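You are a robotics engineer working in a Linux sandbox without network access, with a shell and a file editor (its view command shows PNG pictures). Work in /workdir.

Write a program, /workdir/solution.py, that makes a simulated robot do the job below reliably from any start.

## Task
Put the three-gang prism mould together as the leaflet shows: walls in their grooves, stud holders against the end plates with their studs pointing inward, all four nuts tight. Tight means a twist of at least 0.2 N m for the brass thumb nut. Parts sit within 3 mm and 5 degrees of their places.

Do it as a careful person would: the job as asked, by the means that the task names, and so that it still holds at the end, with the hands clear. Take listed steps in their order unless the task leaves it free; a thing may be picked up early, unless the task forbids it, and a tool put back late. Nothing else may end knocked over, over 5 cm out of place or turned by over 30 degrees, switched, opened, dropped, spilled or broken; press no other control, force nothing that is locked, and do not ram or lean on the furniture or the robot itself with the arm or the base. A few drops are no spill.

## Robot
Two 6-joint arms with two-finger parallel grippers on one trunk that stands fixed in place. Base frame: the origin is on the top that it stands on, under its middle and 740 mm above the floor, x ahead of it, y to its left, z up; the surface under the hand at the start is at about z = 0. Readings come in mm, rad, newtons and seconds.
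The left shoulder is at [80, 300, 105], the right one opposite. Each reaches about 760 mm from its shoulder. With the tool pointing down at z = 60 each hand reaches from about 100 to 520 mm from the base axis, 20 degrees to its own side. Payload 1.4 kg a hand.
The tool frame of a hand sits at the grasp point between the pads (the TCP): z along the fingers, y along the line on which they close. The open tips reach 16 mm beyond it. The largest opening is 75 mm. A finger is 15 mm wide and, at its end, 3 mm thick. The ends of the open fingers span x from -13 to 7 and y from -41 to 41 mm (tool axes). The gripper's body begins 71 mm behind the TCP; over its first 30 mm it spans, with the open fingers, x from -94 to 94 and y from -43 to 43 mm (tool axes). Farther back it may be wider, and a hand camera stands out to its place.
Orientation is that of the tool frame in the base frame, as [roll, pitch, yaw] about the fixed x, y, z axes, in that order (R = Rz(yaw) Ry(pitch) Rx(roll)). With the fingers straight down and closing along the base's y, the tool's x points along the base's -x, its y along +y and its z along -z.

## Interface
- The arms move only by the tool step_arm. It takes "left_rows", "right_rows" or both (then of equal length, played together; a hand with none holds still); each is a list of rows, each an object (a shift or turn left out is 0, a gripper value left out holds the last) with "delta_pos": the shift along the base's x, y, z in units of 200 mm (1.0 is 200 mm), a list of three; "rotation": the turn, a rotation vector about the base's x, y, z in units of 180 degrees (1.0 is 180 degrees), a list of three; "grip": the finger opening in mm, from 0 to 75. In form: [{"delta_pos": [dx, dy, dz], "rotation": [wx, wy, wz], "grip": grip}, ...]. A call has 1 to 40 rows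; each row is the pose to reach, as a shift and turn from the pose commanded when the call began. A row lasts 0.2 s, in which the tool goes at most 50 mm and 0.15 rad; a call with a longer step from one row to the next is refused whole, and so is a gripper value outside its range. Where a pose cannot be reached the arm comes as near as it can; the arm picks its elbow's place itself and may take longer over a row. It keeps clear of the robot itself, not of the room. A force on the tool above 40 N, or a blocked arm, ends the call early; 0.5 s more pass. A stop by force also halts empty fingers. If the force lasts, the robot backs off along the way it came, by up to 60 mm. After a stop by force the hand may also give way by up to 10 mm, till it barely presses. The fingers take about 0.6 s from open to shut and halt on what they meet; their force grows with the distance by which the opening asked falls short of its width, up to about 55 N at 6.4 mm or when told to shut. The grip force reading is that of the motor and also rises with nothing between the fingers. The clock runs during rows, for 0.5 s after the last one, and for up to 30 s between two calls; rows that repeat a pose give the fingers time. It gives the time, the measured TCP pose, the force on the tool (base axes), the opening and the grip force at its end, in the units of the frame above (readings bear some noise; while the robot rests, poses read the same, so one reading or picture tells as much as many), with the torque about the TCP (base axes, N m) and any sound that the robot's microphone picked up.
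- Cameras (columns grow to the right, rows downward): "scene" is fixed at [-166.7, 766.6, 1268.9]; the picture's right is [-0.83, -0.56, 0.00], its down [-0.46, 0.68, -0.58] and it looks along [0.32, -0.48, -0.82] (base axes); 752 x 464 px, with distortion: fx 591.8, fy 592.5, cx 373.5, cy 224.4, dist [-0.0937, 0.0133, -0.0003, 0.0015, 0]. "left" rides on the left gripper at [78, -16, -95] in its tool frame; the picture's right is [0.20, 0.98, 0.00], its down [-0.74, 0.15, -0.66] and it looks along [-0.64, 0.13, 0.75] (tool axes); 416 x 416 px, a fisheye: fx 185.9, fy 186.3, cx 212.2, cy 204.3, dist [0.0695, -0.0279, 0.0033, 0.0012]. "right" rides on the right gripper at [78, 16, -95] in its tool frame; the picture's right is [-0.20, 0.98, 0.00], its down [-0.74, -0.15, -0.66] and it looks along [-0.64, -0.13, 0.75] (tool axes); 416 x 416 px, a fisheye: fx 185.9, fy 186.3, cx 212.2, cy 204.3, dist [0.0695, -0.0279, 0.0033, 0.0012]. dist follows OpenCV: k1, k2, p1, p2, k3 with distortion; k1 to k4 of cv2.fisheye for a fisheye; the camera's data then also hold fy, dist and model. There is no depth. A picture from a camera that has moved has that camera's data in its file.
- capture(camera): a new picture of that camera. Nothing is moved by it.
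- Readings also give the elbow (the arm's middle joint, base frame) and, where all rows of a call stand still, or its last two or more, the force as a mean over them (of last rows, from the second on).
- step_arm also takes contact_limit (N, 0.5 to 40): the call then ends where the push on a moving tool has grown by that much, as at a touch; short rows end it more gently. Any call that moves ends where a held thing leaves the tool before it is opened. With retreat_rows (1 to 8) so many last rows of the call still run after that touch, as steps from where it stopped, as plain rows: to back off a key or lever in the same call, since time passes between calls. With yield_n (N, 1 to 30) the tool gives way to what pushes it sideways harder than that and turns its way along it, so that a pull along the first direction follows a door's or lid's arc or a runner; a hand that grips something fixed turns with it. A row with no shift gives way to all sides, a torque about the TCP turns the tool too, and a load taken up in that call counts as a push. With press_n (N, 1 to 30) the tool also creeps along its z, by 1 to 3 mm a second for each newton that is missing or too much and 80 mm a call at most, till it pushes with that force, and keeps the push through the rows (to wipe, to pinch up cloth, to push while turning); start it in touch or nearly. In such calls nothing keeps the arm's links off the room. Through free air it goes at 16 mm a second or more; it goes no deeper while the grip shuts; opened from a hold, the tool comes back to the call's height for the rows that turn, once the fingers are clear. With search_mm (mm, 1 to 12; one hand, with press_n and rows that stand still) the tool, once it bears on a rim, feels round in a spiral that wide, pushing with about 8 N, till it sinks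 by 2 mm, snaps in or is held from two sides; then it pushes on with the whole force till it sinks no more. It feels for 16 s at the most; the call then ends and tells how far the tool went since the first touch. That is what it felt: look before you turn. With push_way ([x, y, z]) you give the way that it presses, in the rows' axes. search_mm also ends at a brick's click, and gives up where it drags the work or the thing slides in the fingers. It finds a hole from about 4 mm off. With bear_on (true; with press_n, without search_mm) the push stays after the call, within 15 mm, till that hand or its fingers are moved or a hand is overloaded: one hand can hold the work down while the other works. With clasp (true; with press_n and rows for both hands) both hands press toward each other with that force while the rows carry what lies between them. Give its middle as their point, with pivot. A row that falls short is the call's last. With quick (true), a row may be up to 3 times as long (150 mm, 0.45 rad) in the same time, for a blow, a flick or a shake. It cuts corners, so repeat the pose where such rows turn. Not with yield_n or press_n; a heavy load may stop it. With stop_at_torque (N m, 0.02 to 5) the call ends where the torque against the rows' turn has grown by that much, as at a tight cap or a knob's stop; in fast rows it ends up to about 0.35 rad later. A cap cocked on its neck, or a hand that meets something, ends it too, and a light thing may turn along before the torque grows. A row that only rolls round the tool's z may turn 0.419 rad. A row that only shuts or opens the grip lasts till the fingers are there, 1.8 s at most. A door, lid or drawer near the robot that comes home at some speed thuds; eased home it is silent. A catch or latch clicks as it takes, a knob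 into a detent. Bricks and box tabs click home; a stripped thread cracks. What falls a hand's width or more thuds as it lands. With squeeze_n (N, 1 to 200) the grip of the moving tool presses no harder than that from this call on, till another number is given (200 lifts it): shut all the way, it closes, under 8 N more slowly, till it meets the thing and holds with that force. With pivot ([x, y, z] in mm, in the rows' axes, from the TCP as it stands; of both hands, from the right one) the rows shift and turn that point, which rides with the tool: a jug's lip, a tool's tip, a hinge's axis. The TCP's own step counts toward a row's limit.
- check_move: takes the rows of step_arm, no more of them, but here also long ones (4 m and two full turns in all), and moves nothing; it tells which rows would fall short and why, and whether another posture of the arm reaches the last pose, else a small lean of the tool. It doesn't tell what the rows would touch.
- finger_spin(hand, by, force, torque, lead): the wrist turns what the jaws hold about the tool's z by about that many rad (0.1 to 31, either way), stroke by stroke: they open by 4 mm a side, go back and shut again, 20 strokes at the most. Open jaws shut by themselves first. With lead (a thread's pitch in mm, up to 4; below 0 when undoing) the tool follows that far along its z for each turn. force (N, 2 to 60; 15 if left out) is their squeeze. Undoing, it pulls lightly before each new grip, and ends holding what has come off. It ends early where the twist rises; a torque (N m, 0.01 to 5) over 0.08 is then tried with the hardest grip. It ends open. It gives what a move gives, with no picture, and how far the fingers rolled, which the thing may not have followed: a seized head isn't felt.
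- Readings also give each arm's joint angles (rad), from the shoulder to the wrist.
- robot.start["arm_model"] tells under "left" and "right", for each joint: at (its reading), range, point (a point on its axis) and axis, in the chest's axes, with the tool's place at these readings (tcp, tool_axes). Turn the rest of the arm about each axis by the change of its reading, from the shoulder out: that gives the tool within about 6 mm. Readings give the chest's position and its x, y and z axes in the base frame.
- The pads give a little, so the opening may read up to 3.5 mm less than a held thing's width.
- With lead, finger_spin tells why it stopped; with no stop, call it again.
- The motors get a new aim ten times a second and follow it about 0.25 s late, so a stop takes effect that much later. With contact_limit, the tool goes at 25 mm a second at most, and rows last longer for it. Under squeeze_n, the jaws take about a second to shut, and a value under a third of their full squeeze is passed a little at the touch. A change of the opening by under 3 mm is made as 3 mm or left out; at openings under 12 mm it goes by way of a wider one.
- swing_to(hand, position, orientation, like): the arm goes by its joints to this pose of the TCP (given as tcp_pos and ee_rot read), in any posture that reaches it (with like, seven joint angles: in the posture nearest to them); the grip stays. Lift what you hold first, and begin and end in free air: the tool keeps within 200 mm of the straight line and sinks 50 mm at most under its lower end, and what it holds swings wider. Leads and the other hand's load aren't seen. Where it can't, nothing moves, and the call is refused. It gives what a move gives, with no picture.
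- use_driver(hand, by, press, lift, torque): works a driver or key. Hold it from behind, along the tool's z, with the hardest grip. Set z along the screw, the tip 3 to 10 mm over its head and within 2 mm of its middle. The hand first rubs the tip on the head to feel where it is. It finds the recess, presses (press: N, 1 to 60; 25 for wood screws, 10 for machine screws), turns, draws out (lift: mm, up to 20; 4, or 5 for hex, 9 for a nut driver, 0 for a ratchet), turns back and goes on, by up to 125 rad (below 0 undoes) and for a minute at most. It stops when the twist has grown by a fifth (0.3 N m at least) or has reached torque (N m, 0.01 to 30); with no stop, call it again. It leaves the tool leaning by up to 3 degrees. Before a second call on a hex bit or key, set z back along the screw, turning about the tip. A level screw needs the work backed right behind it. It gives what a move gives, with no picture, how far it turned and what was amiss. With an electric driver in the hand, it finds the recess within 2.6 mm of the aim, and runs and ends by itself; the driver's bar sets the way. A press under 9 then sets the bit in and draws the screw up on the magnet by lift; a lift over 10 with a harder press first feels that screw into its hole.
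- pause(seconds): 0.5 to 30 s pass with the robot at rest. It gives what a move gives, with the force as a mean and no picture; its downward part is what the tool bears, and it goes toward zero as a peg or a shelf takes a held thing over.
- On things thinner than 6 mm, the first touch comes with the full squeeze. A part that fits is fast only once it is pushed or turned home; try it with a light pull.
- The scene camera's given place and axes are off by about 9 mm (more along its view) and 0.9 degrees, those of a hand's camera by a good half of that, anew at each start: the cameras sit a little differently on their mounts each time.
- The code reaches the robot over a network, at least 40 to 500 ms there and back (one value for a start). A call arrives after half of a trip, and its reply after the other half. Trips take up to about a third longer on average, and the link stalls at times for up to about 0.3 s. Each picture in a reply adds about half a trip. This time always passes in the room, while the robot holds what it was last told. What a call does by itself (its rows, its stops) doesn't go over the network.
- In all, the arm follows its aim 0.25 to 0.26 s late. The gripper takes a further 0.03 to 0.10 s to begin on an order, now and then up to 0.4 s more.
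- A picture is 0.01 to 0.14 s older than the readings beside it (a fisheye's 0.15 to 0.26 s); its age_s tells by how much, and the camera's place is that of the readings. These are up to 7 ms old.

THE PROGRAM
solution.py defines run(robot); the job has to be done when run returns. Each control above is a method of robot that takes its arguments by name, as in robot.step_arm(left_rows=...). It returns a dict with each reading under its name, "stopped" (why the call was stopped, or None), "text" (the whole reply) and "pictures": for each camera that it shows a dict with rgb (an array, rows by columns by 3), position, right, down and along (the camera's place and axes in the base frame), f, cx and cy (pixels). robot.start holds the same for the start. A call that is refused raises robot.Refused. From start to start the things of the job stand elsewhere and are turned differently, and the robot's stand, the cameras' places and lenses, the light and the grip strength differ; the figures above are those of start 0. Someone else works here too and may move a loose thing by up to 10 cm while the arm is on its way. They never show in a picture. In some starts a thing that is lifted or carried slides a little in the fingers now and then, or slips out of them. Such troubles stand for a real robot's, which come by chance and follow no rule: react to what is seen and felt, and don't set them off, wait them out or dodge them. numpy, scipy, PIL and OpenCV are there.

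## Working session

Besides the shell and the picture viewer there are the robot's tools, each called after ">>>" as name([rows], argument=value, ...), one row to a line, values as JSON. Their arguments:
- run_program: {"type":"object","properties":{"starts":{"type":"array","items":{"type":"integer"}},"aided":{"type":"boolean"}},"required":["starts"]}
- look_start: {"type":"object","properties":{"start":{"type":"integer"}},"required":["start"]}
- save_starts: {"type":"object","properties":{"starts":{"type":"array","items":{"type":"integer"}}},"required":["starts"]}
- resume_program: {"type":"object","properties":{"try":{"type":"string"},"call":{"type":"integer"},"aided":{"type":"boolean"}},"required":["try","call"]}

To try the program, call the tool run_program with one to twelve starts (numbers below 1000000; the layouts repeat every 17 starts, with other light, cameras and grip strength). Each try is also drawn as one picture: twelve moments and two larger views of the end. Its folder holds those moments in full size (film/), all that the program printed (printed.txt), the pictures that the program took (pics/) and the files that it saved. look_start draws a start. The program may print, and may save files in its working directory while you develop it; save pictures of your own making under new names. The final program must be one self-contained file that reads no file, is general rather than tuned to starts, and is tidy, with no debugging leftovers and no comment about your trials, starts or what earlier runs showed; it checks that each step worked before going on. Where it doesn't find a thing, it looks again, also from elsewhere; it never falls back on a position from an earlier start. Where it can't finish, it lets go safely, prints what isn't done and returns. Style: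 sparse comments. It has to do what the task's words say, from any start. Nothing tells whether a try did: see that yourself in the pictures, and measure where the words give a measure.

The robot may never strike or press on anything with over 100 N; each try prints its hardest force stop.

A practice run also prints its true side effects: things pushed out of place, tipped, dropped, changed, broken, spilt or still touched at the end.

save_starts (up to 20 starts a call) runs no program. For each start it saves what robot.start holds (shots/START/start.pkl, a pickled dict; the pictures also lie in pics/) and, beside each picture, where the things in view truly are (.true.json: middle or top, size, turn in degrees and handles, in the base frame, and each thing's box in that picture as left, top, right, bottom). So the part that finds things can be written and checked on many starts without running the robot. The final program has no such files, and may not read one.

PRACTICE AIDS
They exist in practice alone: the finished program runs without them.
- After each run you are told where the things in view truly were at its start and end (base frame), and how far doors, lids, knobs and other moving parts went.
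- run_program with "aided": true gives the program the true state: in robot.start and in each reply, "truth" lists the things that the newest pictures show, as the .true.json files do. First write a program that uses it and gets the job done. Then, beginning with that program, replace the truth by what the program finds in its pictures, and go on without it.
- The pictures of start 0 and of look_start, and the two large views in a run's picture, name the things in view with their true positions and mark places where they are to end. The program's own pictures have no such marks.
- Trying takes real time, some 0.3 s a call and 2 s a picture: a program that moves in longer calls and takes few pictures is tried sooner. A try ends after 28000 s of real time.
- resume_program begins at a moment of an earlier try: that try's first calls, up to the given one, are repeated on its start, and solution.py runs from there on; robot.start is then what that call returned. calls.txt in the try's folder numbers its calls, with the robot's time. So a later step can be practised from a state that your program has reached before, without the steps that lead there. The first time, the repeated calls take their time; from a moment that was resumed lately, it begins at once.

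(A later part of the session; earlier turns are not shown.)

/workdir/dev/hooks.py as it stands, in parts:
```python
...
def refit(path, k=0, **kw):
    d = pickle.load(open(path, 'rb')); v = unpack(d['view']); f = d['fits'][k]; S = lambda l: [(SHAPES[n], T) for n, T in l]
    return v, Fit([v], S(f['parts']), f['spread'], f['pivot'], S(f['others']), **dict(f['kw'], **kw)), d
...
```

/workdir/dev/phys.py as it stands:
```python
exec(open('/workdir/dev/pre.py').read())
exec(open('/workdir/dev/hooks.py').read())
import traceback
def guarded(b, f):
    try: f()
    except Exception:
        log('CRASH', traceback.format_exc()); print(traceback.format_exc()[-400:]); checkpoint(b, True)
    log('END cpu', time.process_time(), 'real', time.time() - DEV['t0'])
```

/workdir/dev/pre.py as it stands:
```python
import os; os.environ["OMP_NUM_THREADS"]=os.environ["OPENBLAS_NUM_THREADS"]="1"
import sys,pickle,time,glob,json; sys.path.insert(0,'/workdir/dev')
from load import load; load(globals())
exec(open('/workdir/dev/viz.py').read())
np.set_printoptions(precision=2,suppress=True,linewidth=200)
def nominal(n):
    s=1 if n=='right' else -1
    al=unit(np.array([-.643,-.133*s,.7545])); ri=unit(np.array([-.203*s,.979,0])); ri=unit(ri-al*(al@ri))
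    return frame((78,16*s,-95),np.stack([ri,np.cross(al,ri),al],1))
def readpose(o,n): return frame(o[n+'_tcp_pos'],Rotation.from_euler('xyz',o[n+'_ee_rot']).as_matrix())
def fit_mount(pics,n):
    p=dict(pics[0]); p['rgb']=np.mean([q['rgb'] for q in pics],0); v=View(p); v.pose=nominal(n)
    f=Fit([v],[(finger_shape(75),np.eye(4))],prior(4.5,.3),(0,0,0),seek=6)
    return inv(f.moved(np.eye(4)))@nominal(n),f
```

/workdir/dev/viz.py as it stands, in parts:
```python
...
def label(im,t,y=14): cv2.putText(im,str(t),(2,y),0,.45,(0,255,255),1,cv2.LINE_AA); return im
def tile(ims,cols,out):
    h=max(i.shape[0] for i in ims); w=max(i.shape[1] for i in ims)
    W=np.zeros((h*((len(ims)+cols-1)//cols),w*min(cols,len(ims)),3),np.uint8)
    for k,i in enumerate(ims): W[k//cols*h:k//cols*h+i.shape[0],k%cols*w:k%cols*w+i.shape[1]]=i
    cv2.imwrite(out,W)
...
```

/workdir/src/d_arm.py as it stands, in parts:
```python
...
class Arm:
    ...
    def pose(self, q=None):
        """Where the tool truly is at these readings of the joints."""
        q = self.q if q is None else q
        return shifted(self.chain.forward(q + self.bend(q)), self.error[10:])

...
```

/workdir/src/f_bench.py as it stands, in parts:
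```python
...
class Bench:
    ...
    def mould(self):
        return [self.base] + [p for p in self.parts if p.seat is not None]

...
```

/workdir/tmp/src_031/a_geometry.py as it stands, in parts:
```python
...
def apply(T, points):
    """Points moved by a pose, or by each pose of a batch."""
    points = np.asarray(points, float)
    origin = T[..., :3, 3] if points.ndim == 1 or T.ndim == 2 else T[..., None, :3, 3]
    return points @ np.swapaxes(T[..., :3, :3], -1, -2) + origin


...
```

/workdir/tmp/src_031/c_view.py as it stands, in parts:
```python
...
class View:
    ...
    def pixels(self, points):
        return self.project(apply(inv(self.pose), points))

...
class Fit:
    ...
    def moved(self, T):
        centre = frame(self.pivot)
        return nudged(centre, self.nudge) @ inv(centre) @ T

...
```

```bash
cd /workdir; for s in 37 38 39 40; do echo == $s; grep -E "PLAN holder|RESULT holder|PINCH|INSPECT holder|TROUBLE" runs/032_start$s/log.txt | cut -c1-125 | sed 's/RESULT holder/R/; s/PLAN holder/PLAN/; s/  */ /g'; done
```

```text
== 37
[273 480s] PLAN 4.57 right [ 323.85 -272.21 8. ] [-0.31 0. -0.95] [446.41 2.55 10. ] True [4.57 4.57 4.57 
[301 523s] R 0 0 [-1.42 1.06 40.78] [ 0.22 -0.89 0.36]
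[311 540s] R 1 0 [-1.93 -2.69 -0.42] [-1.75 -0.41 0.39]
[320 556s] PINCH 21.60
[323 558s] INSPECT holder [-0.19 0.16 0.03] [0.02 0.07 0.1 ] 0.92 50.47
[323 558s] PLAN 3.26 right [ 326.59 -331.91 8. ] [-0.21 0. -0.98] [396.77 -3.43 10. ] True [3.26 3.26 inf 
[345 591s] R 0 0 [-0.36 0.94 0.56] [ 0.69 -0.17 0.56]
[355 608s] PINCH 21.60
[358 610s] INSPECT holder [-0.2 0.05 0.18] [0.03 0.01 0.18] 0.93 58.85
[358 610s] PLAN 2.65 right [ 328.98 -392.15 8. ] [-0.1 0. -0.99] [347.13 -9.42 10. ] True [2.65 inf inf 
[389 654s] R 0 0 [-3.04 -0.22 -0.41] [-0.02 -0.8 0.27]
[398 670s] PINCH 21.60
[401 672s] INSPECT holder [0.71 0.64 0.77] [-0.06 -0.21 0.19] 0.88 41.83
[401 672s] PLAN 2.90 right [ 395.18 -269.34 8. ] [ 0.21 0. -0.98] [ 464.13 -144.39 10. ] True [2.9 2.9 inf]
[432 713s] R 0 0 [-2.62 5.59 4.92] [2.16 0.39 0.57]
[436 724s] R 0 1 [-1.49 5.99 5.5 ] [2.23 0.45 0.04]
[452 749s] R 1 0 [-1.42 -0.99 44.73] [-2.34 -1.22 0.52]
[468 773s] R 2 0 [-1.91 9.36 4.15] [ 6.37 -0.16 0.54]
[472 784s] R 2 1 [-1.46 5.33 5.49] [ 0.17 -0.03 -0.19]
[484 805s] R 3 0 [-0.77 6.1 5.41] [ 4.2 -0.51 0.67]
[488 816s] R 3 1 [0.3 5.21 5.53] [0.89 0.24 0.07]
[489 818s] TROUBLE the stud holder does not go in
[499 835s] PLAN 6.47 right [ 398.38 -330.41 8. ] [ 0.21 0. -0.98] [ 464.13 -144.39 10. ] True [6.48 inf 6.4
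[526 872s] R 0 0 [-1.38 4.19 5. ] [ 1.98 -1.02 0.56]
[530 882s] R 0 1 [-0.04 3.85 4.18] [-0.26 0.22 0.01]
[540 900s] R 1 0 [-1.55 4.93 4.76] [ 2.92 -0.99 0.54]
[544 911s] R 1 1 [-1.35 4.51 4.66] [ 0.16 0.09 -0.15]
[560 936s] R 2 0 [-0.75 3.77 4.88] [ 1.36 -0.82 0.57]
[564 946s] R 2 1 [1.48 3.88 4.28] [-0.16 -0.13 0.34]
[580 972s] R 3 0 [-0.94 4.85 5. ] [ 3.43 -0.63 0.55]
[584 982s] R 3 1 [-1.48 2.71 5.11] [-1.03 -0.03 0.07]
[585 985s] TROUBLE the stud holder does not go in
[595 1001s] PLAN 7.91 right [ 296.24 -483.49 0. ] [ 0.21 0. -0.98] [ 464.13 -144.39 10. ] True [7.91 8.72 i
[616 1032s] R 0 0 [-1.67 -0.45 1.96] [-1.1 -0.86 0.31]
[626 1044s] PINCH 14.00
[634 1054s] PINCH 14.00
[636 1057s] TROUBLE a stud holder does not sit against its end plate
[662 1119s] PLAN 12.59 right [ 266.42 -426.6 0. ] [ 0.21 0. -0.98] [ 464.13 -144.39 10. ] True [12.59 inf
[692 1167s] R 0 0 [-1.85 1.32 1.91] [ 0.81 -0.3 0.51]
[700 1183s] PINCH 21.60
[703 1185s] INSPECT holder [-0.23 -0.12 0.26] [-0.04 0.01 0.05] 0.78 59.48
[703 1185s] PLAN 11.57 right [ 461. -328.18 4. ] [ 0. -0.67 -0.74] [ 170. -450. 0.] False [ inf inf 11.5
[726 1219s] PLAN 2.21 right [ 177.51 -448.72 0. ] [ 0.1 0. -0.99] [ 414.49 -150.37 10. ] True [2.21 inf]
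[753 1258s] R 0 0 [-2.87 0.52 0.54] [-0.02 -0.55 0.4 ]
[763 1275s] PINCH 21.60
[766 1278s] INSPECT holder [-0.19 -0.17 0.45] [ 0. -0.09 0.09] 0.86 59.47
== 38
[289 571s] PLAN 3.05 right [ 274.98 -358.33 8. ] [-0.21 0. -0.98] [379.16 13.49 10. ] True [3.05 3.05 inf 3
[316 618s] R 0 0 [-0.5 0.6 3.07] [-1.4 -1.1 0.44]
[320 629s] R 0 1 [-1.02 1.74 3.53] [ 3.41 -0.76 -0.17]
[332 651s] R 1 0 [-1.61 1.34 3.6 ] [ 2.53 -0.74 0.34]
[336 663s] R 1 1 [-0.93 0.5 3.34] [-1.71 -0.65 0.05]
[346 682s] R 2 0 [-3.16 1.12 2.03] [-0.53 -0.9 0.71]
[356 701s] PINCH 21.60
[359 704s] INSPECT holder [0.18 0.18 0.19] [-0.03 -0.05 0.22] 0.83 59.94
[359 704s] PLAN 2.37 right [ 302.33 -302.14 8. ] [-0.1 0. -0.99] [329.19 11.61 10. ] True [2.37 inf 2.38 
[388 752s] R 0 0 [-0.34 -2.66 43.06] [-0.42 -1.31 0.62]
[400 773s] R 1 0 [-1.59 0.8 2.77] [-1.05 -0.92 0.26]
[408 790s] PINCH 21.60
[411 793s] INSPECT holder [1.01 0.46 0.68] [-0.06 0.08 -0.02] 0.82 54.78
[411 793s] PLAN 2.12 right [ 326.17 -248.29 8. ] [-0.1 0. -0.99] [279.23 9.74 10. ] True [ inf 2.12 inf 
[434 831s] R 0 0 [0.14 2.54 1.81] [ 3.23 -0.83 -0.04]
[444 848s] PINCH 7.20
[452 860s] PINCH 13.80
[454 863s] TROUBLE a stud holder does not sit against its end plate
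[459 871s] PLAN 8.49 right [ 366.61 -331.19 8. ] [ 0.1 0. -0.99] [ 290. -450. 0.] False [ inf inf inf in
[481 909s] PLAN 4.71 right [ 295.84 -451.3 0. ] [-0.1 0. -0.99] [279.23 9.74 10. ] True [4.71 inf inf 
[506 954s] R 0 0 [ 2.76 -0.17 0.45] [-0.31 -1.28 0.4 ]
[514 971s] PINCH 21.60
[517 974s] INSPECT holder [-0.28 0.21 0.29] [-0.06 -0.17 0.19] 0.82 59.95
[517 974s] PLAN 2.04 right [ 343.14 -386.96 8. ] [ 0.1 0. -0.99] [ 384.7 -134.41 10. ] True [2.04 2.07 in
[552 1028s] R 0 0 [ 0.81 -2.52 36.11] [-0.25 -1.28 0.2 ]
[556 1039s] R 0 1 [ 0.61 -1.72 36.72] [-1. -0.15 -0.06]
[568 1060s] R 1 0 [-1.07 -1.67 36.91] [-0.9 -0.71 0.12]
[572 1071s] R 1 1 [-0.41 -1.27 36.23] [-0.52 -0.07 0.29]
[582 1091s] R 2 0 [-1.08 -0.65 37.29] [-0.54 -0.93 -0.03]
[594 1113s] R 3 0 [-0.35 -0.57 36.86] [-0.46 -1.08 0.05]
[598 1124s] R 3 1 [ 0.55 -3.06 35.7 ] [-0.38 0.22 0.16]
[599 1126s] TROUBLE the stud holder does not go in
[609 1145s] PLAN 4.49 right [ 394.46 -278.3 8. ] [ 0. 0. -1.] [ 384.7 -134.41 10. ] True [4.49 5.53 inf]
[637 1187s] R 0 0 [-0.6 -0.22 38.73] [ 0.2 -1.02 0.25]
[653 1214s] R 1 0 [-1.86 -3.25 -0.08] [-1.6 -0.87 -0.21]
[663 1233s] PINCH 21.60
[666 1236s] INSPECT holder [0.7 0.59 1.07] [-0.02 -0.23 0.04] 0.88 63.26
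[666 1236s] PLAN 1.85 right [ 262.18 -450.91 0. ] [ 0. 0. -1.] [ 334.73 -136.28 10. ] True [1.85 inf]
[688 1266s] TROUBLE the stud holder cannot be set in as it is held
[697 1283s] PLAN 4.46 right [ 258.56 -449.63 0. ] [ 0.1 0. -0.99] [ 334.73 -136.28 10. ] True [4.46 inf]
[724 1326s] R 0 0 [-2.94 -0.48 1.81] [ 0.17 -0.23 0.58]
[732 1342s] PINCH 21.60
[735 1345s] INSPECT holder [0.73 0.38 0.72] [ 0. -0.05 0. ] 0.91 63.63
[828 1655s] PLAN 7.12 right [280.73 -17.67 10. ] [-0.21 0. -0.98] [ 290. -450. 0.] False [ inf 7.12]
== 39
[282 572s] TROUBLE stopped in row 5 (left hand): the held thing left the tool; the commanded pose is now the measured one
[311 623s] PLAN 4.10 right [ 299.06 -277.16 8. ] [-0.31 0. -0.95] [404.22 39.72 10. ] True [4.1 4.1 4.1 
[340 671s] R 0 0 [ 0.47 -3.31 1.14] [-2.19 -1.19 0.41]
[350 689s] PINCH 21.60
[353 692s] INSPECT holder [-0.06 -0.03 0.69] [-0.01 -0.2 -0.02] 1.00 59.23
[353 692s] PLAN 2.78 right [ 293.53 -337.9 8. ] [-0.1 0. -0.99] [354.23 38.62 10. ] True [2.78 2.78 inf 
[381 736s] R 0 0 [ 0.47 -1.1 8.31] [ 2.05 -1.09 0.09]
[385 747s] R 0 1 [ 0.56 -3.99 1.5 ] [-3.67 -1.6 -0.11]
[394 764s] PINCH 21.60
[397 767s] INSPECT holder [-0.13 0.05 -0.06] [ 0.01 0.05 -0.03] 0.82 60.21
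[397 767s] PLAN 2.07 right [ 303.4 -216.95 8. ] [-0.1 0. -0.99] [304.24 37.51 10. ] True [2.07 inf inf 2
[427 811s] R 0 0 [-3.56 0.98 1.63] [ 1.18 -0.74 0.32]
[437 829s] PINCH 21.60
[440 832s] INSPECT holder [1.11 0.2 0.76] [-0.05 0. -0.01] 0.89 54.59
[440 832s] PLAN 1.97 right [ 370.87 -282.1 8. ] [ 0.1 0. -0.99] [ 407.49 -108.24 10. ] True [1.97 1.97 2.1
[469 875s] R 0 0 [-0.77 2.23 2.68] [ 2.75 -0.76 0.26]
[479 892s] PINCH 7.00
[488 908s] PINCH 21.60
[491 912s] INSPECT holder [0.76 0.32 0.67] [-0. -0.05 -0.12] 0.86 63.68
[491 912s] PLAN 1.84 right [ 372.91 -224.62 8. ] [ 0. 0. -1.] [ 357.51 -109.35 10. ] True [1.84 1.86]
[522 955s] R 0 0 [ 0.64 -2.44 39.68] [-1.99 -1.17 0.12]
[534 977s] R 1 0 [-2.61 -2.76 0.56] [-1.64 -0.75 -0.1 ]
[542 992s] PINCH 21.60
[545 996s] INSPECT holder [0.81 0.09 1.02] [ 0. -0.09 0.09] 0.87 63.42
[545 996s] PLAN 1.79 right [ 405.86 -347.73 0. ] [ 0. 0. -1.] [ 307.52 -110.45 10. ] True [1.79]
[566 1032s] R 0 0 [-4.39 -2.12 0.26] [-0.98 -0.39 0.45]
[574 1047s] PINCH 21.60
[577 1051s] INSPECT holder [ 0.22 -1.15 0.35] [0.07 0. 0.03] 0.86 42.97
== 40
[141 300s] TROUBLE there is no free way for the left hand
[160 326s] TROUBLE there is no free way for the left hand
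[298 565s] TROUBLE the wall does not go in
[431 768s] PLAN 2.93 right [ 305.22 -373.47 8. ] [-0.21 0. -0.98] [433.75 -28.97 10. ] True [2.93 2.94 2.94 
[460 813s] R 0 0 [-2.6 -1.31 2.67] [ 0.21 -0.9 0.28]
[470 830s] PINCH 21.60
[473 833s] INSPECT holder [-0.18 -0.14 0.26] [ 0.03 -0. -0.12] 0.88 58.49
[473 833s] PLAN 2.18 right [ 323.75 -314.11 8. ] [-0.1 0. -0.99] [383.81 -26.54 10. ] True [2.18 2.18 inf 
[504 876s] R 0 0 [-0.4 2.11 40.77] [ 1.18 -1.47 -0. ]
[520 900s] R 1 0 [ 0.73 -0.82 6.82] [-0.51 -1.25 0.44]
[524 910s] R 1 1 [0.45 1.01 1.96] [-0.39 -0.46 -0.06]
[534 926s] PINCH 21.60
[537 929s] INSPECT holder [0.22 0.01 0.65] [-0.03 -0.17 -0.11] 0.83 60.27
[537 929s] PLAN 1.98 right [ 292.83 -432.1 8. ] [-0.1 0. -0.99] [333.87 -24.1 10. ] True [1.98 inf inf 
[565 971s] R 0 0 [0.14 0.2 0.81] [ 1.84 -1.26 0.3 ]
[575 988s] PINCH 21.60
[578 991s] INSPECT holder [0.22 0.17 0.47] [ 0.03 0.03 -0.03] 0.84 58.95
[578 991s] PLAN 1.97 right [ 376.28 -392.23 8. ] [ 0.1 0. -0.99] [ 426.55 -176.8 10. ] True [1.97 1.97 1.9
[609 1034s] R 0 0 [-0.37 -0.55 37.77] [ 0.37 -0.7 0.29]
[621 1053s] R 1 0 [-1.66 -0.2 37.7 ] [ 0.46 -0.66 0.38]
[635 1075s] R 2 0 [-1.94 0.15 37.98] [-0.23 -0.5 0.34]
[647 1095s] R 3 0 [-0.91 0.23 37.86] [-0.4 -0.68 0.62]
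[648 1097s] TROUBLE the stud holder does not go in
[658 1113s] PLAN 4.69 right [ 229.35 -120.54 0. ] [ 0.1 0. -0.99] [ 426.55 -176.8 10. ] True [4.7 4.69 5.
[668 1123s] TROUBLE stopped in row 7 (right hand): the held thing left the tool; the commanded pose is now the measured one
[671 1126s] PLAN 4.40 right [ 362.03 -451.57 8. ] [ 0.21 0. -0.98] [ 426.55 -176.8 10. ] True [4.4 5.43 6.
[693 1160s] R 0 0 [-0.79 -1.6 0.28] [-0.49 -1. 0.52]
[703 1178s] PINCH 21.60
[706 1180s] INSPECT holder [ 0.1 -0. 0.59] [-0.06 0.18 0.02] 0.90 61.55
[706 1180s] PLAN 1.73 right [ 234.14 -113.34 0. ] [ 0. 0. -1.] [ 376.61 -174.36 10. ] True [1.73 1.87]
[736 1222s] R 0 0 [-3.55 -1.97 1.73] [-1.45 -0.71 -0.03]
[745 1233s] PINCH 13.80
[753 1243s] PINCH 13.80
[755 1246s] TROUBLE a stud holder does not sit against its end plate
[758 1250s] PLAN 3.49 right [ 390.23 -333.56 8. ] [ 0. 0. -1.] [ 376.61 -174.36 10. ] True [3.49 5.06]
[784 1286s] R 0 0 [-2.79 -0.74 -0.48] [-0.44 -0.12 0.15]
[794 1304s] PINCH 21.60
[797 1307s] INSPECT holder [-0.06 -0.15 0.17] [-0.01 0.02 0.04] 0.72 53.33
[797 1307s] PLAN 3.31 right [ 368.96 -149.24 14.71] [ 0.21 0. -0.98] [ 326.67 -171.93 10. ] True [3.31]
[848 1415s] PLAN 6.98 right [336.21 -14.07 49. ] [-0.21 0. -0.98] [ 230. -120. 0.] False [ inf 6.98]
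[859 1444s] TROUBLE the stud holder is not where it was
[891 1512s] PLAN 8.51 right [ 372.92 -163.88 12.97] [ 0. -1. -0.] [ 213.11 -189.75 4. ] False [ inf inf 8.51]
```

```bash
cd /workdir; f(){ awk -v a=$2 -v b=$3 '{n=substr($1,2)+0} n>=a&&n<=b' runs/032_start$1/log.txt | grep -vE "review|route|mould|CHECK" | cut -c1-130| sed 's/  */ /g'; }; f 40 582 609; echo; f 38 430 452;  python3 - <<'E'
import cv2,numpy as np,glob,pickle
exec(open('/workdir/dev/phys.py').read())
out=[]
for r,n in (('40','0609_held'),('38','0552_held'),('37','0436_held'),('38','0434_held'),('38','0440_mould'),('38','0448_mould'),('39','0475_mould'),('40','0741_mould')):
    fs=sorted(glob.glob('/workdir/runs/032_start%s/dbg/%s*.jpg'%(r,n))) or sorted(glob.glob('/workdir/runs/032_start%s/dbg/%s*mould.jpg'%(r,n[:3])))
    im=cv2.imread(fs[0])[230:600,240:610]; out.append(label(im.copy(),r+' '+fs[0].split('/')[-1]))
tile(out,4,'/workdir/tmp/a.png')
E
```

```text
[583 998s] sight holder [-0.12 -0.02 -1.96] [ 0.04 -3.55 -0.17] 0.73 75.59
[584 1000s] reach [ 0.32 0.58 -0.37 -0.08 -0.46 0.05]
[585 1000s] sight holder [ 0.56 -0.99 -0.11] [ 0.19 0.08 -0.07] 0.77 84.80
[588 1004s] reach [-0.21 0.15 1.16 0.03 0.09 0.08]
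[589 1004s] sight holder [ 1.23 -0.22 -0.14] [ 0.37 0.07 -0.08] 0.74 93.60
[589 1004s] before closing [ 1.06 -0.23 1.02]
[590 1005s] closed 7.40 53.40
[591 1007s] reach [-1.18 -0.43 2.79 -0.14 -0.44 -0.05]
[592 1007s] held [ 1.23 -0.14 -0.18 0.22 3. -0.05] 0.90 64.14 at [ 2.53 0. 44.01]
[596 1012s] held [ 0.59 -0.55 -0.42 0.26 -0.33 -0.02] 0.85 62.54 at [ 6.06 -0.31 43.63]
[596 1012s] OFFSET [ 1.35 -2.14 59.81] [-3.46 0.48 -0.05] [3. 1.1 0.1]
[598 1015s] held [ 1.05 -0.33 0.17 0.15 3.28 -0.11] 0.90 64.34 at [ 2.87 -0.75 43.6 ]
[598 1015s] OFFSET [ 0.6 3.47 49.43] [3.52 0.13 0.26] [-0.3 0.7 0.3]
[600 1017s] held [ 1.13 -0.48 -1.26 0.63 -0.76 -0.04] 0.83 63.59 at [ 6.09 -0.45 43.96]
[600 1017s] OFFSET [ 0.52 -3.63 46.06] [-4.22 0.42 -0.26] [ 0.1 -0.1 0.7]
[602 1020s] held [ 1.14 -0.52 -0.96 0.39 -0.03 -0.06] 0.88 62.69 at [ 3.07 -0.97 42.77]
[602 1020s] OFFSET [ 0.23 1.18 42.51] [ 0.8 -0.23 0.22] [-1.7 0.4 0.5]
[604 1022s] held [ 0.86 -0.46 -0.62 0.33 -0.09 -0.05] 0.85 62.54 at [ 3.64 -0.82 43.05]
[604 1022s] OFFSET [-1.07 0.08 41.65] [ 0.19 -0.02 -0.11] [-1.4 0.9 -0.5]
[606 1024s] held [ 1.05 -0.5 -0.89 0.4 -0.13 -0.07] 0.83 62.49 at [ 3.32 -0.71 43.39]
[606 1024s] OFFSET [ 0.75 -0.7 45.38] [-0.25 -0.07 -0.27] [ 0.7 0.3 -0.2]
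[609 1034s] held [ 1.12 -0.53 -0.71 0.51 0.83 -0.18] 0.85 58.99 at [ 3.47 -0.81 43.13]
[609 1034s] OFFSET [-0.37 -0.55 37.77] [ 0.37 -0.7 0.29] [-1.4 -1.1 -0.8]
[609 1034s] RESULT holder 0 0 [-0.37 -0.55 37.77] [ 0.37 -0.7 0.29]

[431 821s] held [ 0.39 -0.18 -1.62 -0.06 -1.43 -0.17] 0.91 54.94 at [ 2.59 -0.15 43.64]
[431 821s] OFFSET [ 0.66 0.83 43.51] [-0.5 0.03 -0.1 ] [ 0.4 -0.1 0.7]
[434 831s] held [ 0.55 -0.34 -0.68 -0.08 1.96 0.1 ] 0.89 30.39 at [ 2.42 -0.14 43.1 ]
[434 831s] OFFSET [0.14 2.54 1.81] [ 3.23 -0.83 -0.04] [0.8 0.8 0.3]
[434 831s] RESULT holder 0 0 [0.14 2.54 1.81] [ 3.23 -0.83 -0.04]
[436 835s] reach [ 0.87 0.82 2.44 0.36 -0.31 -0.01]
[439 840s] reach [ 2.56 16.4 3.58 3.92 -0.62 -0.12]
[443 846s] reach [ 3.79 22.72 -12.36 4.3 -0.4 -0.15]
[444 848s] PINCH 7.20
[446 852s] reach [-1.99 1.37 2.88 0.33 0.21 -0.05]
[448 855s] reach [ 0. 0.16 0.96 -0.12 -0.28 -0.07]
[451 858s] reach [ 0.57 0.13 -0.55 0.15 0.16 -0. ]
[452 860s] PINCH 13.80
```

View /workdir/tmp/a.png

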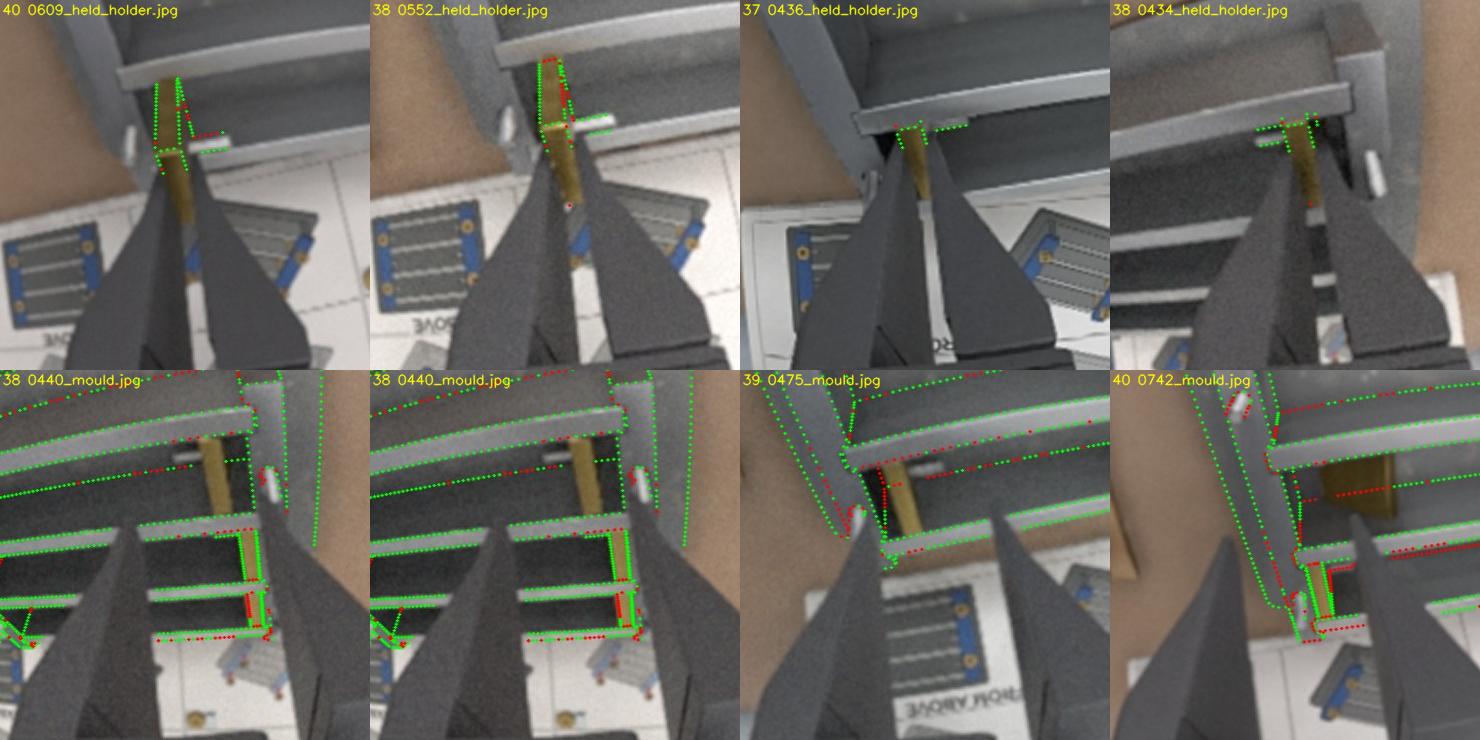

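```bash
cd /workdir; f(){ awk -v a=$2 -v b=$3 '{n=substr($1,2)+0} n>=a&&n<=b' runs/032_start$1/log.txt | grep -vE "review|route|mould|CHECK|reach" | cut -c1-130| sed 's/  */ /g'; }; f 37 403 432; cat > tmp/h1.py <<'E'
exec(open('/workdir/dev/phys.py').read())
import glob
fs=sorted(glob.glob('/workdir/runs/032_start*/dbg/*held_holder.pkl'))[::5]+sorted(glob.glob('/workdir/runs/032_start*/dbg/*sight_holder.pkl'))[::2]
rows={}
for f in fs:
    v,fit,d=refit(f); T=fit.moved(d['fits'][0]['parts'][0][1])
    if fit.support<0.6: continue
    P=apply(inv(T),fit.points); e=fit.edges[0]; eye=apply(inv(T),v.pose[:3,3]); sx=np.sign(eye[0])
    c=v.pixels(apply(T,(0,0,19.5)))
    for p,m,h,t,uv,n in zip(P,fit.miss,fit.hit,fit.tags,e.uv,e.normal):
        key=(f.split('_')[-2],t,'near' if p[0]*sx>19 else 'far' if p[0]*sx<-19 else 'long')
        inner=v.pixels(apply(T,p*(0.9,0.5,1)+(0,0,(19.5-p[2])*0.1)))
        rows.setdefault(key,[]).append((h,m*np.sign((uv-inner)@n)))
for k in sorted(rows):
    r=np.array(rows[k]); print(k,len(r),r[:,0].mean().round(2),np.median(r[:,1]).round(2))
E
python3 tmp/h1.py
```

```text
[406 678s] sight holder [-1.13 0.19 1.37] [-0.14 2.48 -0.04] 0.82 83.21
[408 680s] sight holder [-0.69 0.35 1.02] [-0.02 0.21 0.61] 0.77 93.48
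[412 684s] sight holder [-0.38 1.52 -0.08] [-0.59 -0.25 0.11] 0.76 93.12
[412 684s] before closing [-0.04 1.7 -0.59]
[413 686s] closed 7.20 52.50
[415 688s] held [-2.19 0.61 0.75 -0.4 -2.17 0.05] 0.96 60.96 at [ 6.9 -0. 45.5]
[419 692s] held [-1.48 0.42 -0.75 -0.58 -2.86 0.35] 0.91 60.37 at [ 2.98 0.94 46.47]
[419 692s] OFFSET [ 1.81 1.29 60.89] [-1.14 0.54 -0.39] [-0.5 -0.3 0.7]
[421 695s] held [-1.76 0.44 -0.17 -0.49 -2.53 0.24] 1.00 60.27 at [ 3.14 0.92 45.03]
[421 695s] OFFSET [-2.37 0.34 48.74] [ 0.32 0.41 -0.26] [0. 0.3 1.3]
[423 697s] held [-1.98 0.43 0.18 -0.37 -2.69 0.16] 1.00 55.33 at [ 3.12 0.86 45.58]
[423 697s] OFFSET [-0.58 1.44 39.32] [0.57 0.25 0.26] [-3.9 -1.5 -2. ]
[425 699s] held [-2.14 0.38 0.47 -0.53 -2.49 0.13] 0.90 57.54 at [ 2.77 0.74 45.95]
[425 699s] OFFSET [ 0.64 1.9 40.71] [0.67 0.07 0.43] [-4.2 -1.1 -2.2]
[427 702s] held [-1.85 0.37 -0.02 -0.63 -2.54 0.24] 0.90 60.32 at [ 2.77 0.82 46.22]
[427 702s] OFFSET [ 1.54 0.14 44.84] [ 0.11 -0.38 0.03] [-0.6 -0.4 1.1]
[429 704s] held [-1.64 0.8 0.37 -0.4 -0. 0.14] 0.90 62.81 at [ 3.02 0.9 45.74]
[429 704s] OFFSET [ 0.84 3.1 43.59] [ 2.55 0.32 -0.11] [-0.7 1.1 0.3]
[432 713s] held [ 0.16 0.52 0.15 -0.08 -0.86 0.12] 0.91 24.65 at [ 5.25 1.13 45.87]
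[432 713s] OFFSET [-2.62 5.59 4.92] [2.16 0.39 0.57] [-0.2 0.5 -0.6]
[432 713s] RESULT holder 0 0 [-2.62 5.59 4.92] [2.16 0.39 0.57]
('held', 'foot', 'long') 913 0.71 -0.17
('held', 'foot', 'near') 169 0.66 0.29
('held', 'rod', 'long') 610 0.71 -0.23
('held', 'top', 'far') 12 0.75 -0.05
('held', 'top', 'long') 679 0.84 0.01
('held', 'top', 'near') 181 1.0 0.05
('held', 'upright', 'far') 31 0.96 -0.03
('held', 'upright', 'long') 170 0.98 0.06
('held', 'upright', 'near') 2024 0.91 0.14
('sight', 'foot', 'long') 313 0.74 -0.14
('sight', 'foot', 'near') 87 0.9 0.02
('sight', 'rod', 'long') 536 0.47 -1.03
('sight', 'top', 'far') 144 0.94 -0.05
('sight', 'top', 'long') 1812 0.83 0.03
('sight', 'top', 'near') 138 0.98 0.02
('sight', 'upright', 'far') 600 0.79 -0.12
('sight', 'upright', 'long') 172 0.83 0.04
('sight', 'upright', 'near') 1551 0.83 0.1
```

```bash
cd /workdir; cat > tmp/s1.py <<'E'
import re,glob,numpy as np,sys
np.set_printoptions(precision=1,suppress=True,linewidth=170)
num=lambda l:[float(x) for x in re.findall(r'-?\d+\.?\d*(?:e-?\d+)?',l.split('] ',1)[1])]
S={}
for f in sorted(glob.glob('runs/%s_start*/log.txt'%sys.argv[1])):
    cur=None
    for l in open(f):
        if ' PLAN ' in l: cur=l.split()[3]; z=np.zeros(6); first=True; n=0
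        elif ' sight ' in l and cur: z+=num(l)[:6]; n+=1
        elif ' closed ' in l and cur: w=num(l)[0]
        elif '] held [' in l and cur and first:
            first=False; h=num(l); S.setdefault(cur,[]).append(np.r_[z[2:5],h[0],h[1],h[2],h[4],w])
for k,v in S.items():
    v=np.array(v); print(k,len(v),'z,rx,ry | held x,y,z,pitch | width'); print('  mean',v.mean(0),'sd',v.std(0),'max',np.abs(v).max(0), 'minw',v[:,-1].min())
E
python3 tmp/s1.py 032; grep -hE "RESULT (end|wall|bar|nut)" runs/032_start*/log.txt | awk '{print $4,$5,$6}' | sort | uniq -c | tr '\n' ';'; echo; grep -E "RESULT wall|TROUBLE" runs/032_start40/log.txt | cut -c1-100 | head -14; grep -h -E "SNUG|PULL|TIGHTEN" runs/032_start39/log.txt | cut -c1-150; grep -h INSPECT runs/032*/log.txt | awk '{print $4, $(NF-1)}' | sort | awk '{if(!($1 in m))m[$1]=$2} END{for(k in m)print k,m[k]}'
```

```text
end 14 z,rx,ry | held x,y,z,pitch | width
  mean [ 0.   0.5 -0.2  0.2 -0.  -0.   0.1 13.8] sd [2.2 0.4 0.4 0.5 0.2 0.6 0.3 0.1] max [ 4.3  1.3  0.8  1.3  0.4  1.1  0.5 14. ] minw 13.7
wall 18 z,rx,ry | held x,y,z,pitch | width
  mean [ 0.6 -0.   0.1  0.   0.1  0.2 -0.   9.8] sd [3.  0.4 0.2 0.5 0.3 0.7 0.4 0.1] max [6.1 0.8 0.5 1.2 0.7 1.8 0.8 9.9] minw 9.7
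holder 31 z,rx,ry | held x,y,z,pitch | width
  mean [-0.8 -0.8 -0.5 -0.4 -0.1 -0.2  0.2  7.2] sd [2.5 1.5 1.7 1.7 0.4 1.  1.2 0.5] max [10.1  4.3  3.4  8.4  1.   4.   3.   7.6] minw 4.7
bar 2 z,rx,ry | held x,y,z,pitch | width
  mean [ 3.  -0.4  1.2  0.1  0.1  0.4 -0.2 29.7] sd [1.  0.3 0.  0.1 0.1 0.  0.1 0. ] max [ 4.   0.6  1.2  0.2  0.2  0.4  0.3 29.7] minw 29.7
nut 4 z,rx,ry | held x,y,z,pitch | width
  mean [ 2.3  0.1 -0.1 -0.3 -0.1  0.5  0.4 24.5] sd [1.4 0.5 0.2 0.2 0.2 0.6 0.2 0.1] max [ 3.9  0.7  0.4  0.5  0.4  1.6  0.6 24.6] minw 24.4
      2 bar 0 0;      1 bar 1 0;      8 end 0 0;      1 nut 0 [-0.07;      1 nut 0 [-0.39;      1 nut 0 [-0.69;      1 nut 0 [0.22;     17 wall 0 0;      2 wall 0 1;      1 wall 0 2;      2 wall 1 0;      1 wall 1 1;      1 wall 2 0;      1 wall 2 1;      1 wall 3 0;      1 wall 3 1;      1 wall 3 2;
[141 300s] TROUBLE there is no free way for the left hand
[160 326s] TROUBLE there is no free way for the left hand
[245 452s] RESULT wall 0 0 [0.56 1.04 3.19] [-0.57 -0.27  0.17]
[249 463s] RESULT wall 0 1 [0.6  0.72 3.25] [-0.32 -0.38  0.12]
[261 484s] RESULT wall 1 0 [0.6  0.93 3.02] [-0.3  -0.37  0.26]
[265 495s] RESULT wall 1 1 [0.64 0.38 3.13] [-0.61 -0.45  0.06]
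[275 513s] RESULT wall 2 0 [0.16 0.64 3.28] [-0.27 -0.18  0.08]
[279 523s] RESULT wall 2 1 [0.61 1.22 3.2 ] [ 0.49 -0.12  0.13]
[289 541s] RESULT wall 3 0 [0.37 1.25 8.27] [ 0.72 -0.6   0.04]
[293 551s] RESULT wall 3 1 [0.79 0.39 3.4 ] [-1.85 -0.09  0.12]
[297 562s] RESULT wall 3 2 [0.68 1.18 3.62] [ 0.02 -0.26  0.12]
[298 565s] TROUBLE the wall does not go in
[331 617s] RESULT wall 0 0 [-0.2   0.2   2.61] [-0.56 -0.52  0.05]
[363 663s] RESULT wall 0 0 [-0.81 -0.22  0.66] [ 0.34 -0.2   0.2 ]
[676 1216s] PULL 0.63 [ 0.1  1.9 -6.5] 10
[679 1220s] TIGHTEN left 3.14 [ 0.  0. -1.]
[742 1362s] SNUG 0.49 [0.   0.23 0.22 0.19 0.3  0.38 0.37 0.42 0.45] -0.42 [-3.5  2.5  0.6] 24.10 55.70
[770 1408s] PULL 0.43 [-5.   3.5 -5.3] 10
[773 1412s] TIGHTEN left 2.27 [ 0.21  0.   -0.98]
[848 1579s] SNUG 0.30 [0.   0.22 0.32 0.42 0.42 0.47] -0.24 [ 4.8 -4.4  1.9] 24.10 56.30
[878 1630s] PULL 0.60 [-3.6 -1.6 -7.2] 10
[881 1634s] TIGHTEN right 3.14 [ 0.  0. -1.]
[944 1770s] SNUG 0.50 [0.   0.35 0.32 0.33 0.27 0.15 0.23 0.29 0.49] -0.43 [-3.2 -2.7 -0.6] 24.10 56.20
[975 1818s] PULL 1.14 [-5.  -0.4 -7.7] 10
[978 1822s] TIGHTEN right 3.14 [ 0.1   0.   -0.99]
[1040 1962s] SNUG 0.39 [0.   0.23 0.28 0.33 0.37 0.36 0.44 0.46] -0.32 [-2.2 -0.7  0.2] 24.40 56.00
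[1042 1965s] TIGHTEN left 3.14 [ 0.  0. -1.]
[1056 1987s] SNUG 0.22 [0.   0.37 0.43 0.45 0.51] -0.15 [-3.9  1.4  0.4] 24.60 55.90
[1058 1990s] TIGHTEN right 3.14 [ 0.  0. -1.]
[1073 2014s] SNUG 0.26 [0.   0.36 0.44 0.34 0.41 0.48] -0.20 [-0.8 -4.1  0.4] 24.60 55.80
end 0.78
wall 0.88
holder 0.72
bar 0.86
```

```bash
cd /workdir; df -h . | tail -1; du -sh runs | tail -1; f(){ awk -v a=$2 -v b=$3 '{n=substr($1,2)+0} n>=a&&n<=b' runs/032_start$1/log.txt | grep -vE "review|mould|CHECK|reach|sight" | cut -c1-130| sed 's/  */ /g'; }; f 40 125 162; grep -n "\.image\|\.fields\|\.colours" src/*.py dev/*.py | cut -c1-110
```

```text
/dev/vda        252G  3.8G   78G   5% /
2.2G	runs
[125 280s] held [-0.36 -0.48 -1.29 -0.18 -0.44 0.14] 0.78 117.56 at [15.6 -0.33 30.8 ]
[125 280s] OFFSET [-0.44 -0.82 1.38] [-0.64 0.47 -0.25] [-2. 0.5 -0.7]
[125 280s] RESULT end 0 0 [-0.44 -0.82 1.38] [-0.64 0.47 -0.25]
[128 283s] INSPECT end [ 0.45 0.03 -0.24] [ 0.16 0.11 -0.21] 0.93 190.91
[128 283s] PLAN end 6.54 left [436.23 375.47 0. ] [ 0.21 0. -0.98] [ 110. -150. 0.] False [ inf 6.54]
[129 286s] route left 4 1.67
[138 296s] before closing [ 0.39 -0.43 1.12]
[139 297s] closed 13.80 53.20
[141 300s] held [-0.02 0.11 0.08 -0.21 -0.16 0.1 ] 0.90 124.30 at [ 4.06 0. 28.01]
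[141 300s] route left 4 -13.05
[141 300s] TROUBLE there is no free way for the left hand
[142 303s] route left 2 3.98
[144 306s] held [ 0.07 0.05 -0.13 -0.11 -0.1 0.07] 0.89 122.69 at [ 3.96 0.21 28.1 ]
[148 312s] set down [ 0.47 0.7 -2.73 0.18 -0.87 0.05]
[150 315s] PLAN end 7.49 left [320.47 330.7 0. ] [ 0.31 0. -0.95] [ 110. -150. 0.] False [ inf 7.49]
[151 317s] route left 2 2.44
[157 322s] before closing [ 1.83 -0.05 0.49]
[158 324s] closed 13.80 52.90
[160 326s] held [-0.03 -0.15 -1. -0.38 0.35 -0.27] 0.87 128.30 at [ 5.23 0. 28.86]
[160 326s] route left 4 -11.55
[160 326s] TROUBLE there is no free way for the left hand
[161 329s] route left 2 3.97
src/c_view.py:31:        self.image = self.rgb.astype(np.float32)
src/c_view.py:32:        self.fields, self.colours = {}, {}
src/c_view.py:82:        if not self.fields:
src/c_view.py:83:            image = cv2.GaussianBlur(self.image, (0, 0), 0.8)
src/c_view.py:91:            self.fields[0] = (clearness(strength) * ridge * self.mask)[..., None] * np.stack(
src/c_view.py:92:        if blur not in self.fields:
src/c_view.py:93:            self.fields[blur] = cv2.GaussianBlur(self.fields[0], (0, 0), blur) * (2.5 * blur)
src/c_view.py:94:        return self.fields[blur]
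src/c_view.py:98:        if not self.colours:
src/c_view.py:99:            r, g, b = np.moveaxis(np.log(cv2.GaussianBlur(self.image, (0, 0), 0.8) + 6), -1, 
src/c_view.py:104:            self.colours = dict(steel=grey, blue=ramp(warm, -0.2, -0.45), brass=ramp(yellow,
src/c_view.py:106:        return self.colours[material].astype(np.float32)
src/c_view.py:157:        profile = sum(sample(view.image, line + s * spread) for s in (-1, 0, 1)) / 3
dev/hooks.py:14:    v.image = v.rgb.astype(np.float32); v.fields = {}; v.colours = {}; v.cache = {}; return v
```

```bash
cd /workdir; wc -l src/*.py; ls; free -m; nproc
```

```text
   168 src/a_geometry.py
   179 src/b_shapes.py
   301 src/c_view.py
   149 src/cc_hunt.py
   180 src/d_arm.py
   122 src/e_plan.py
   220 src/f_bench.py
   329 src/fa_survey.py
   314 src/g_handle.py
   282 src/h_job.py
  2244 total
dev
pics
runs
shots
solution.py
src
start0
tmp
               total        used        free      shared  buff/cache   available
Mem:            3984         363        3515          13         340        3620
Swap:              0           0           0
2
```

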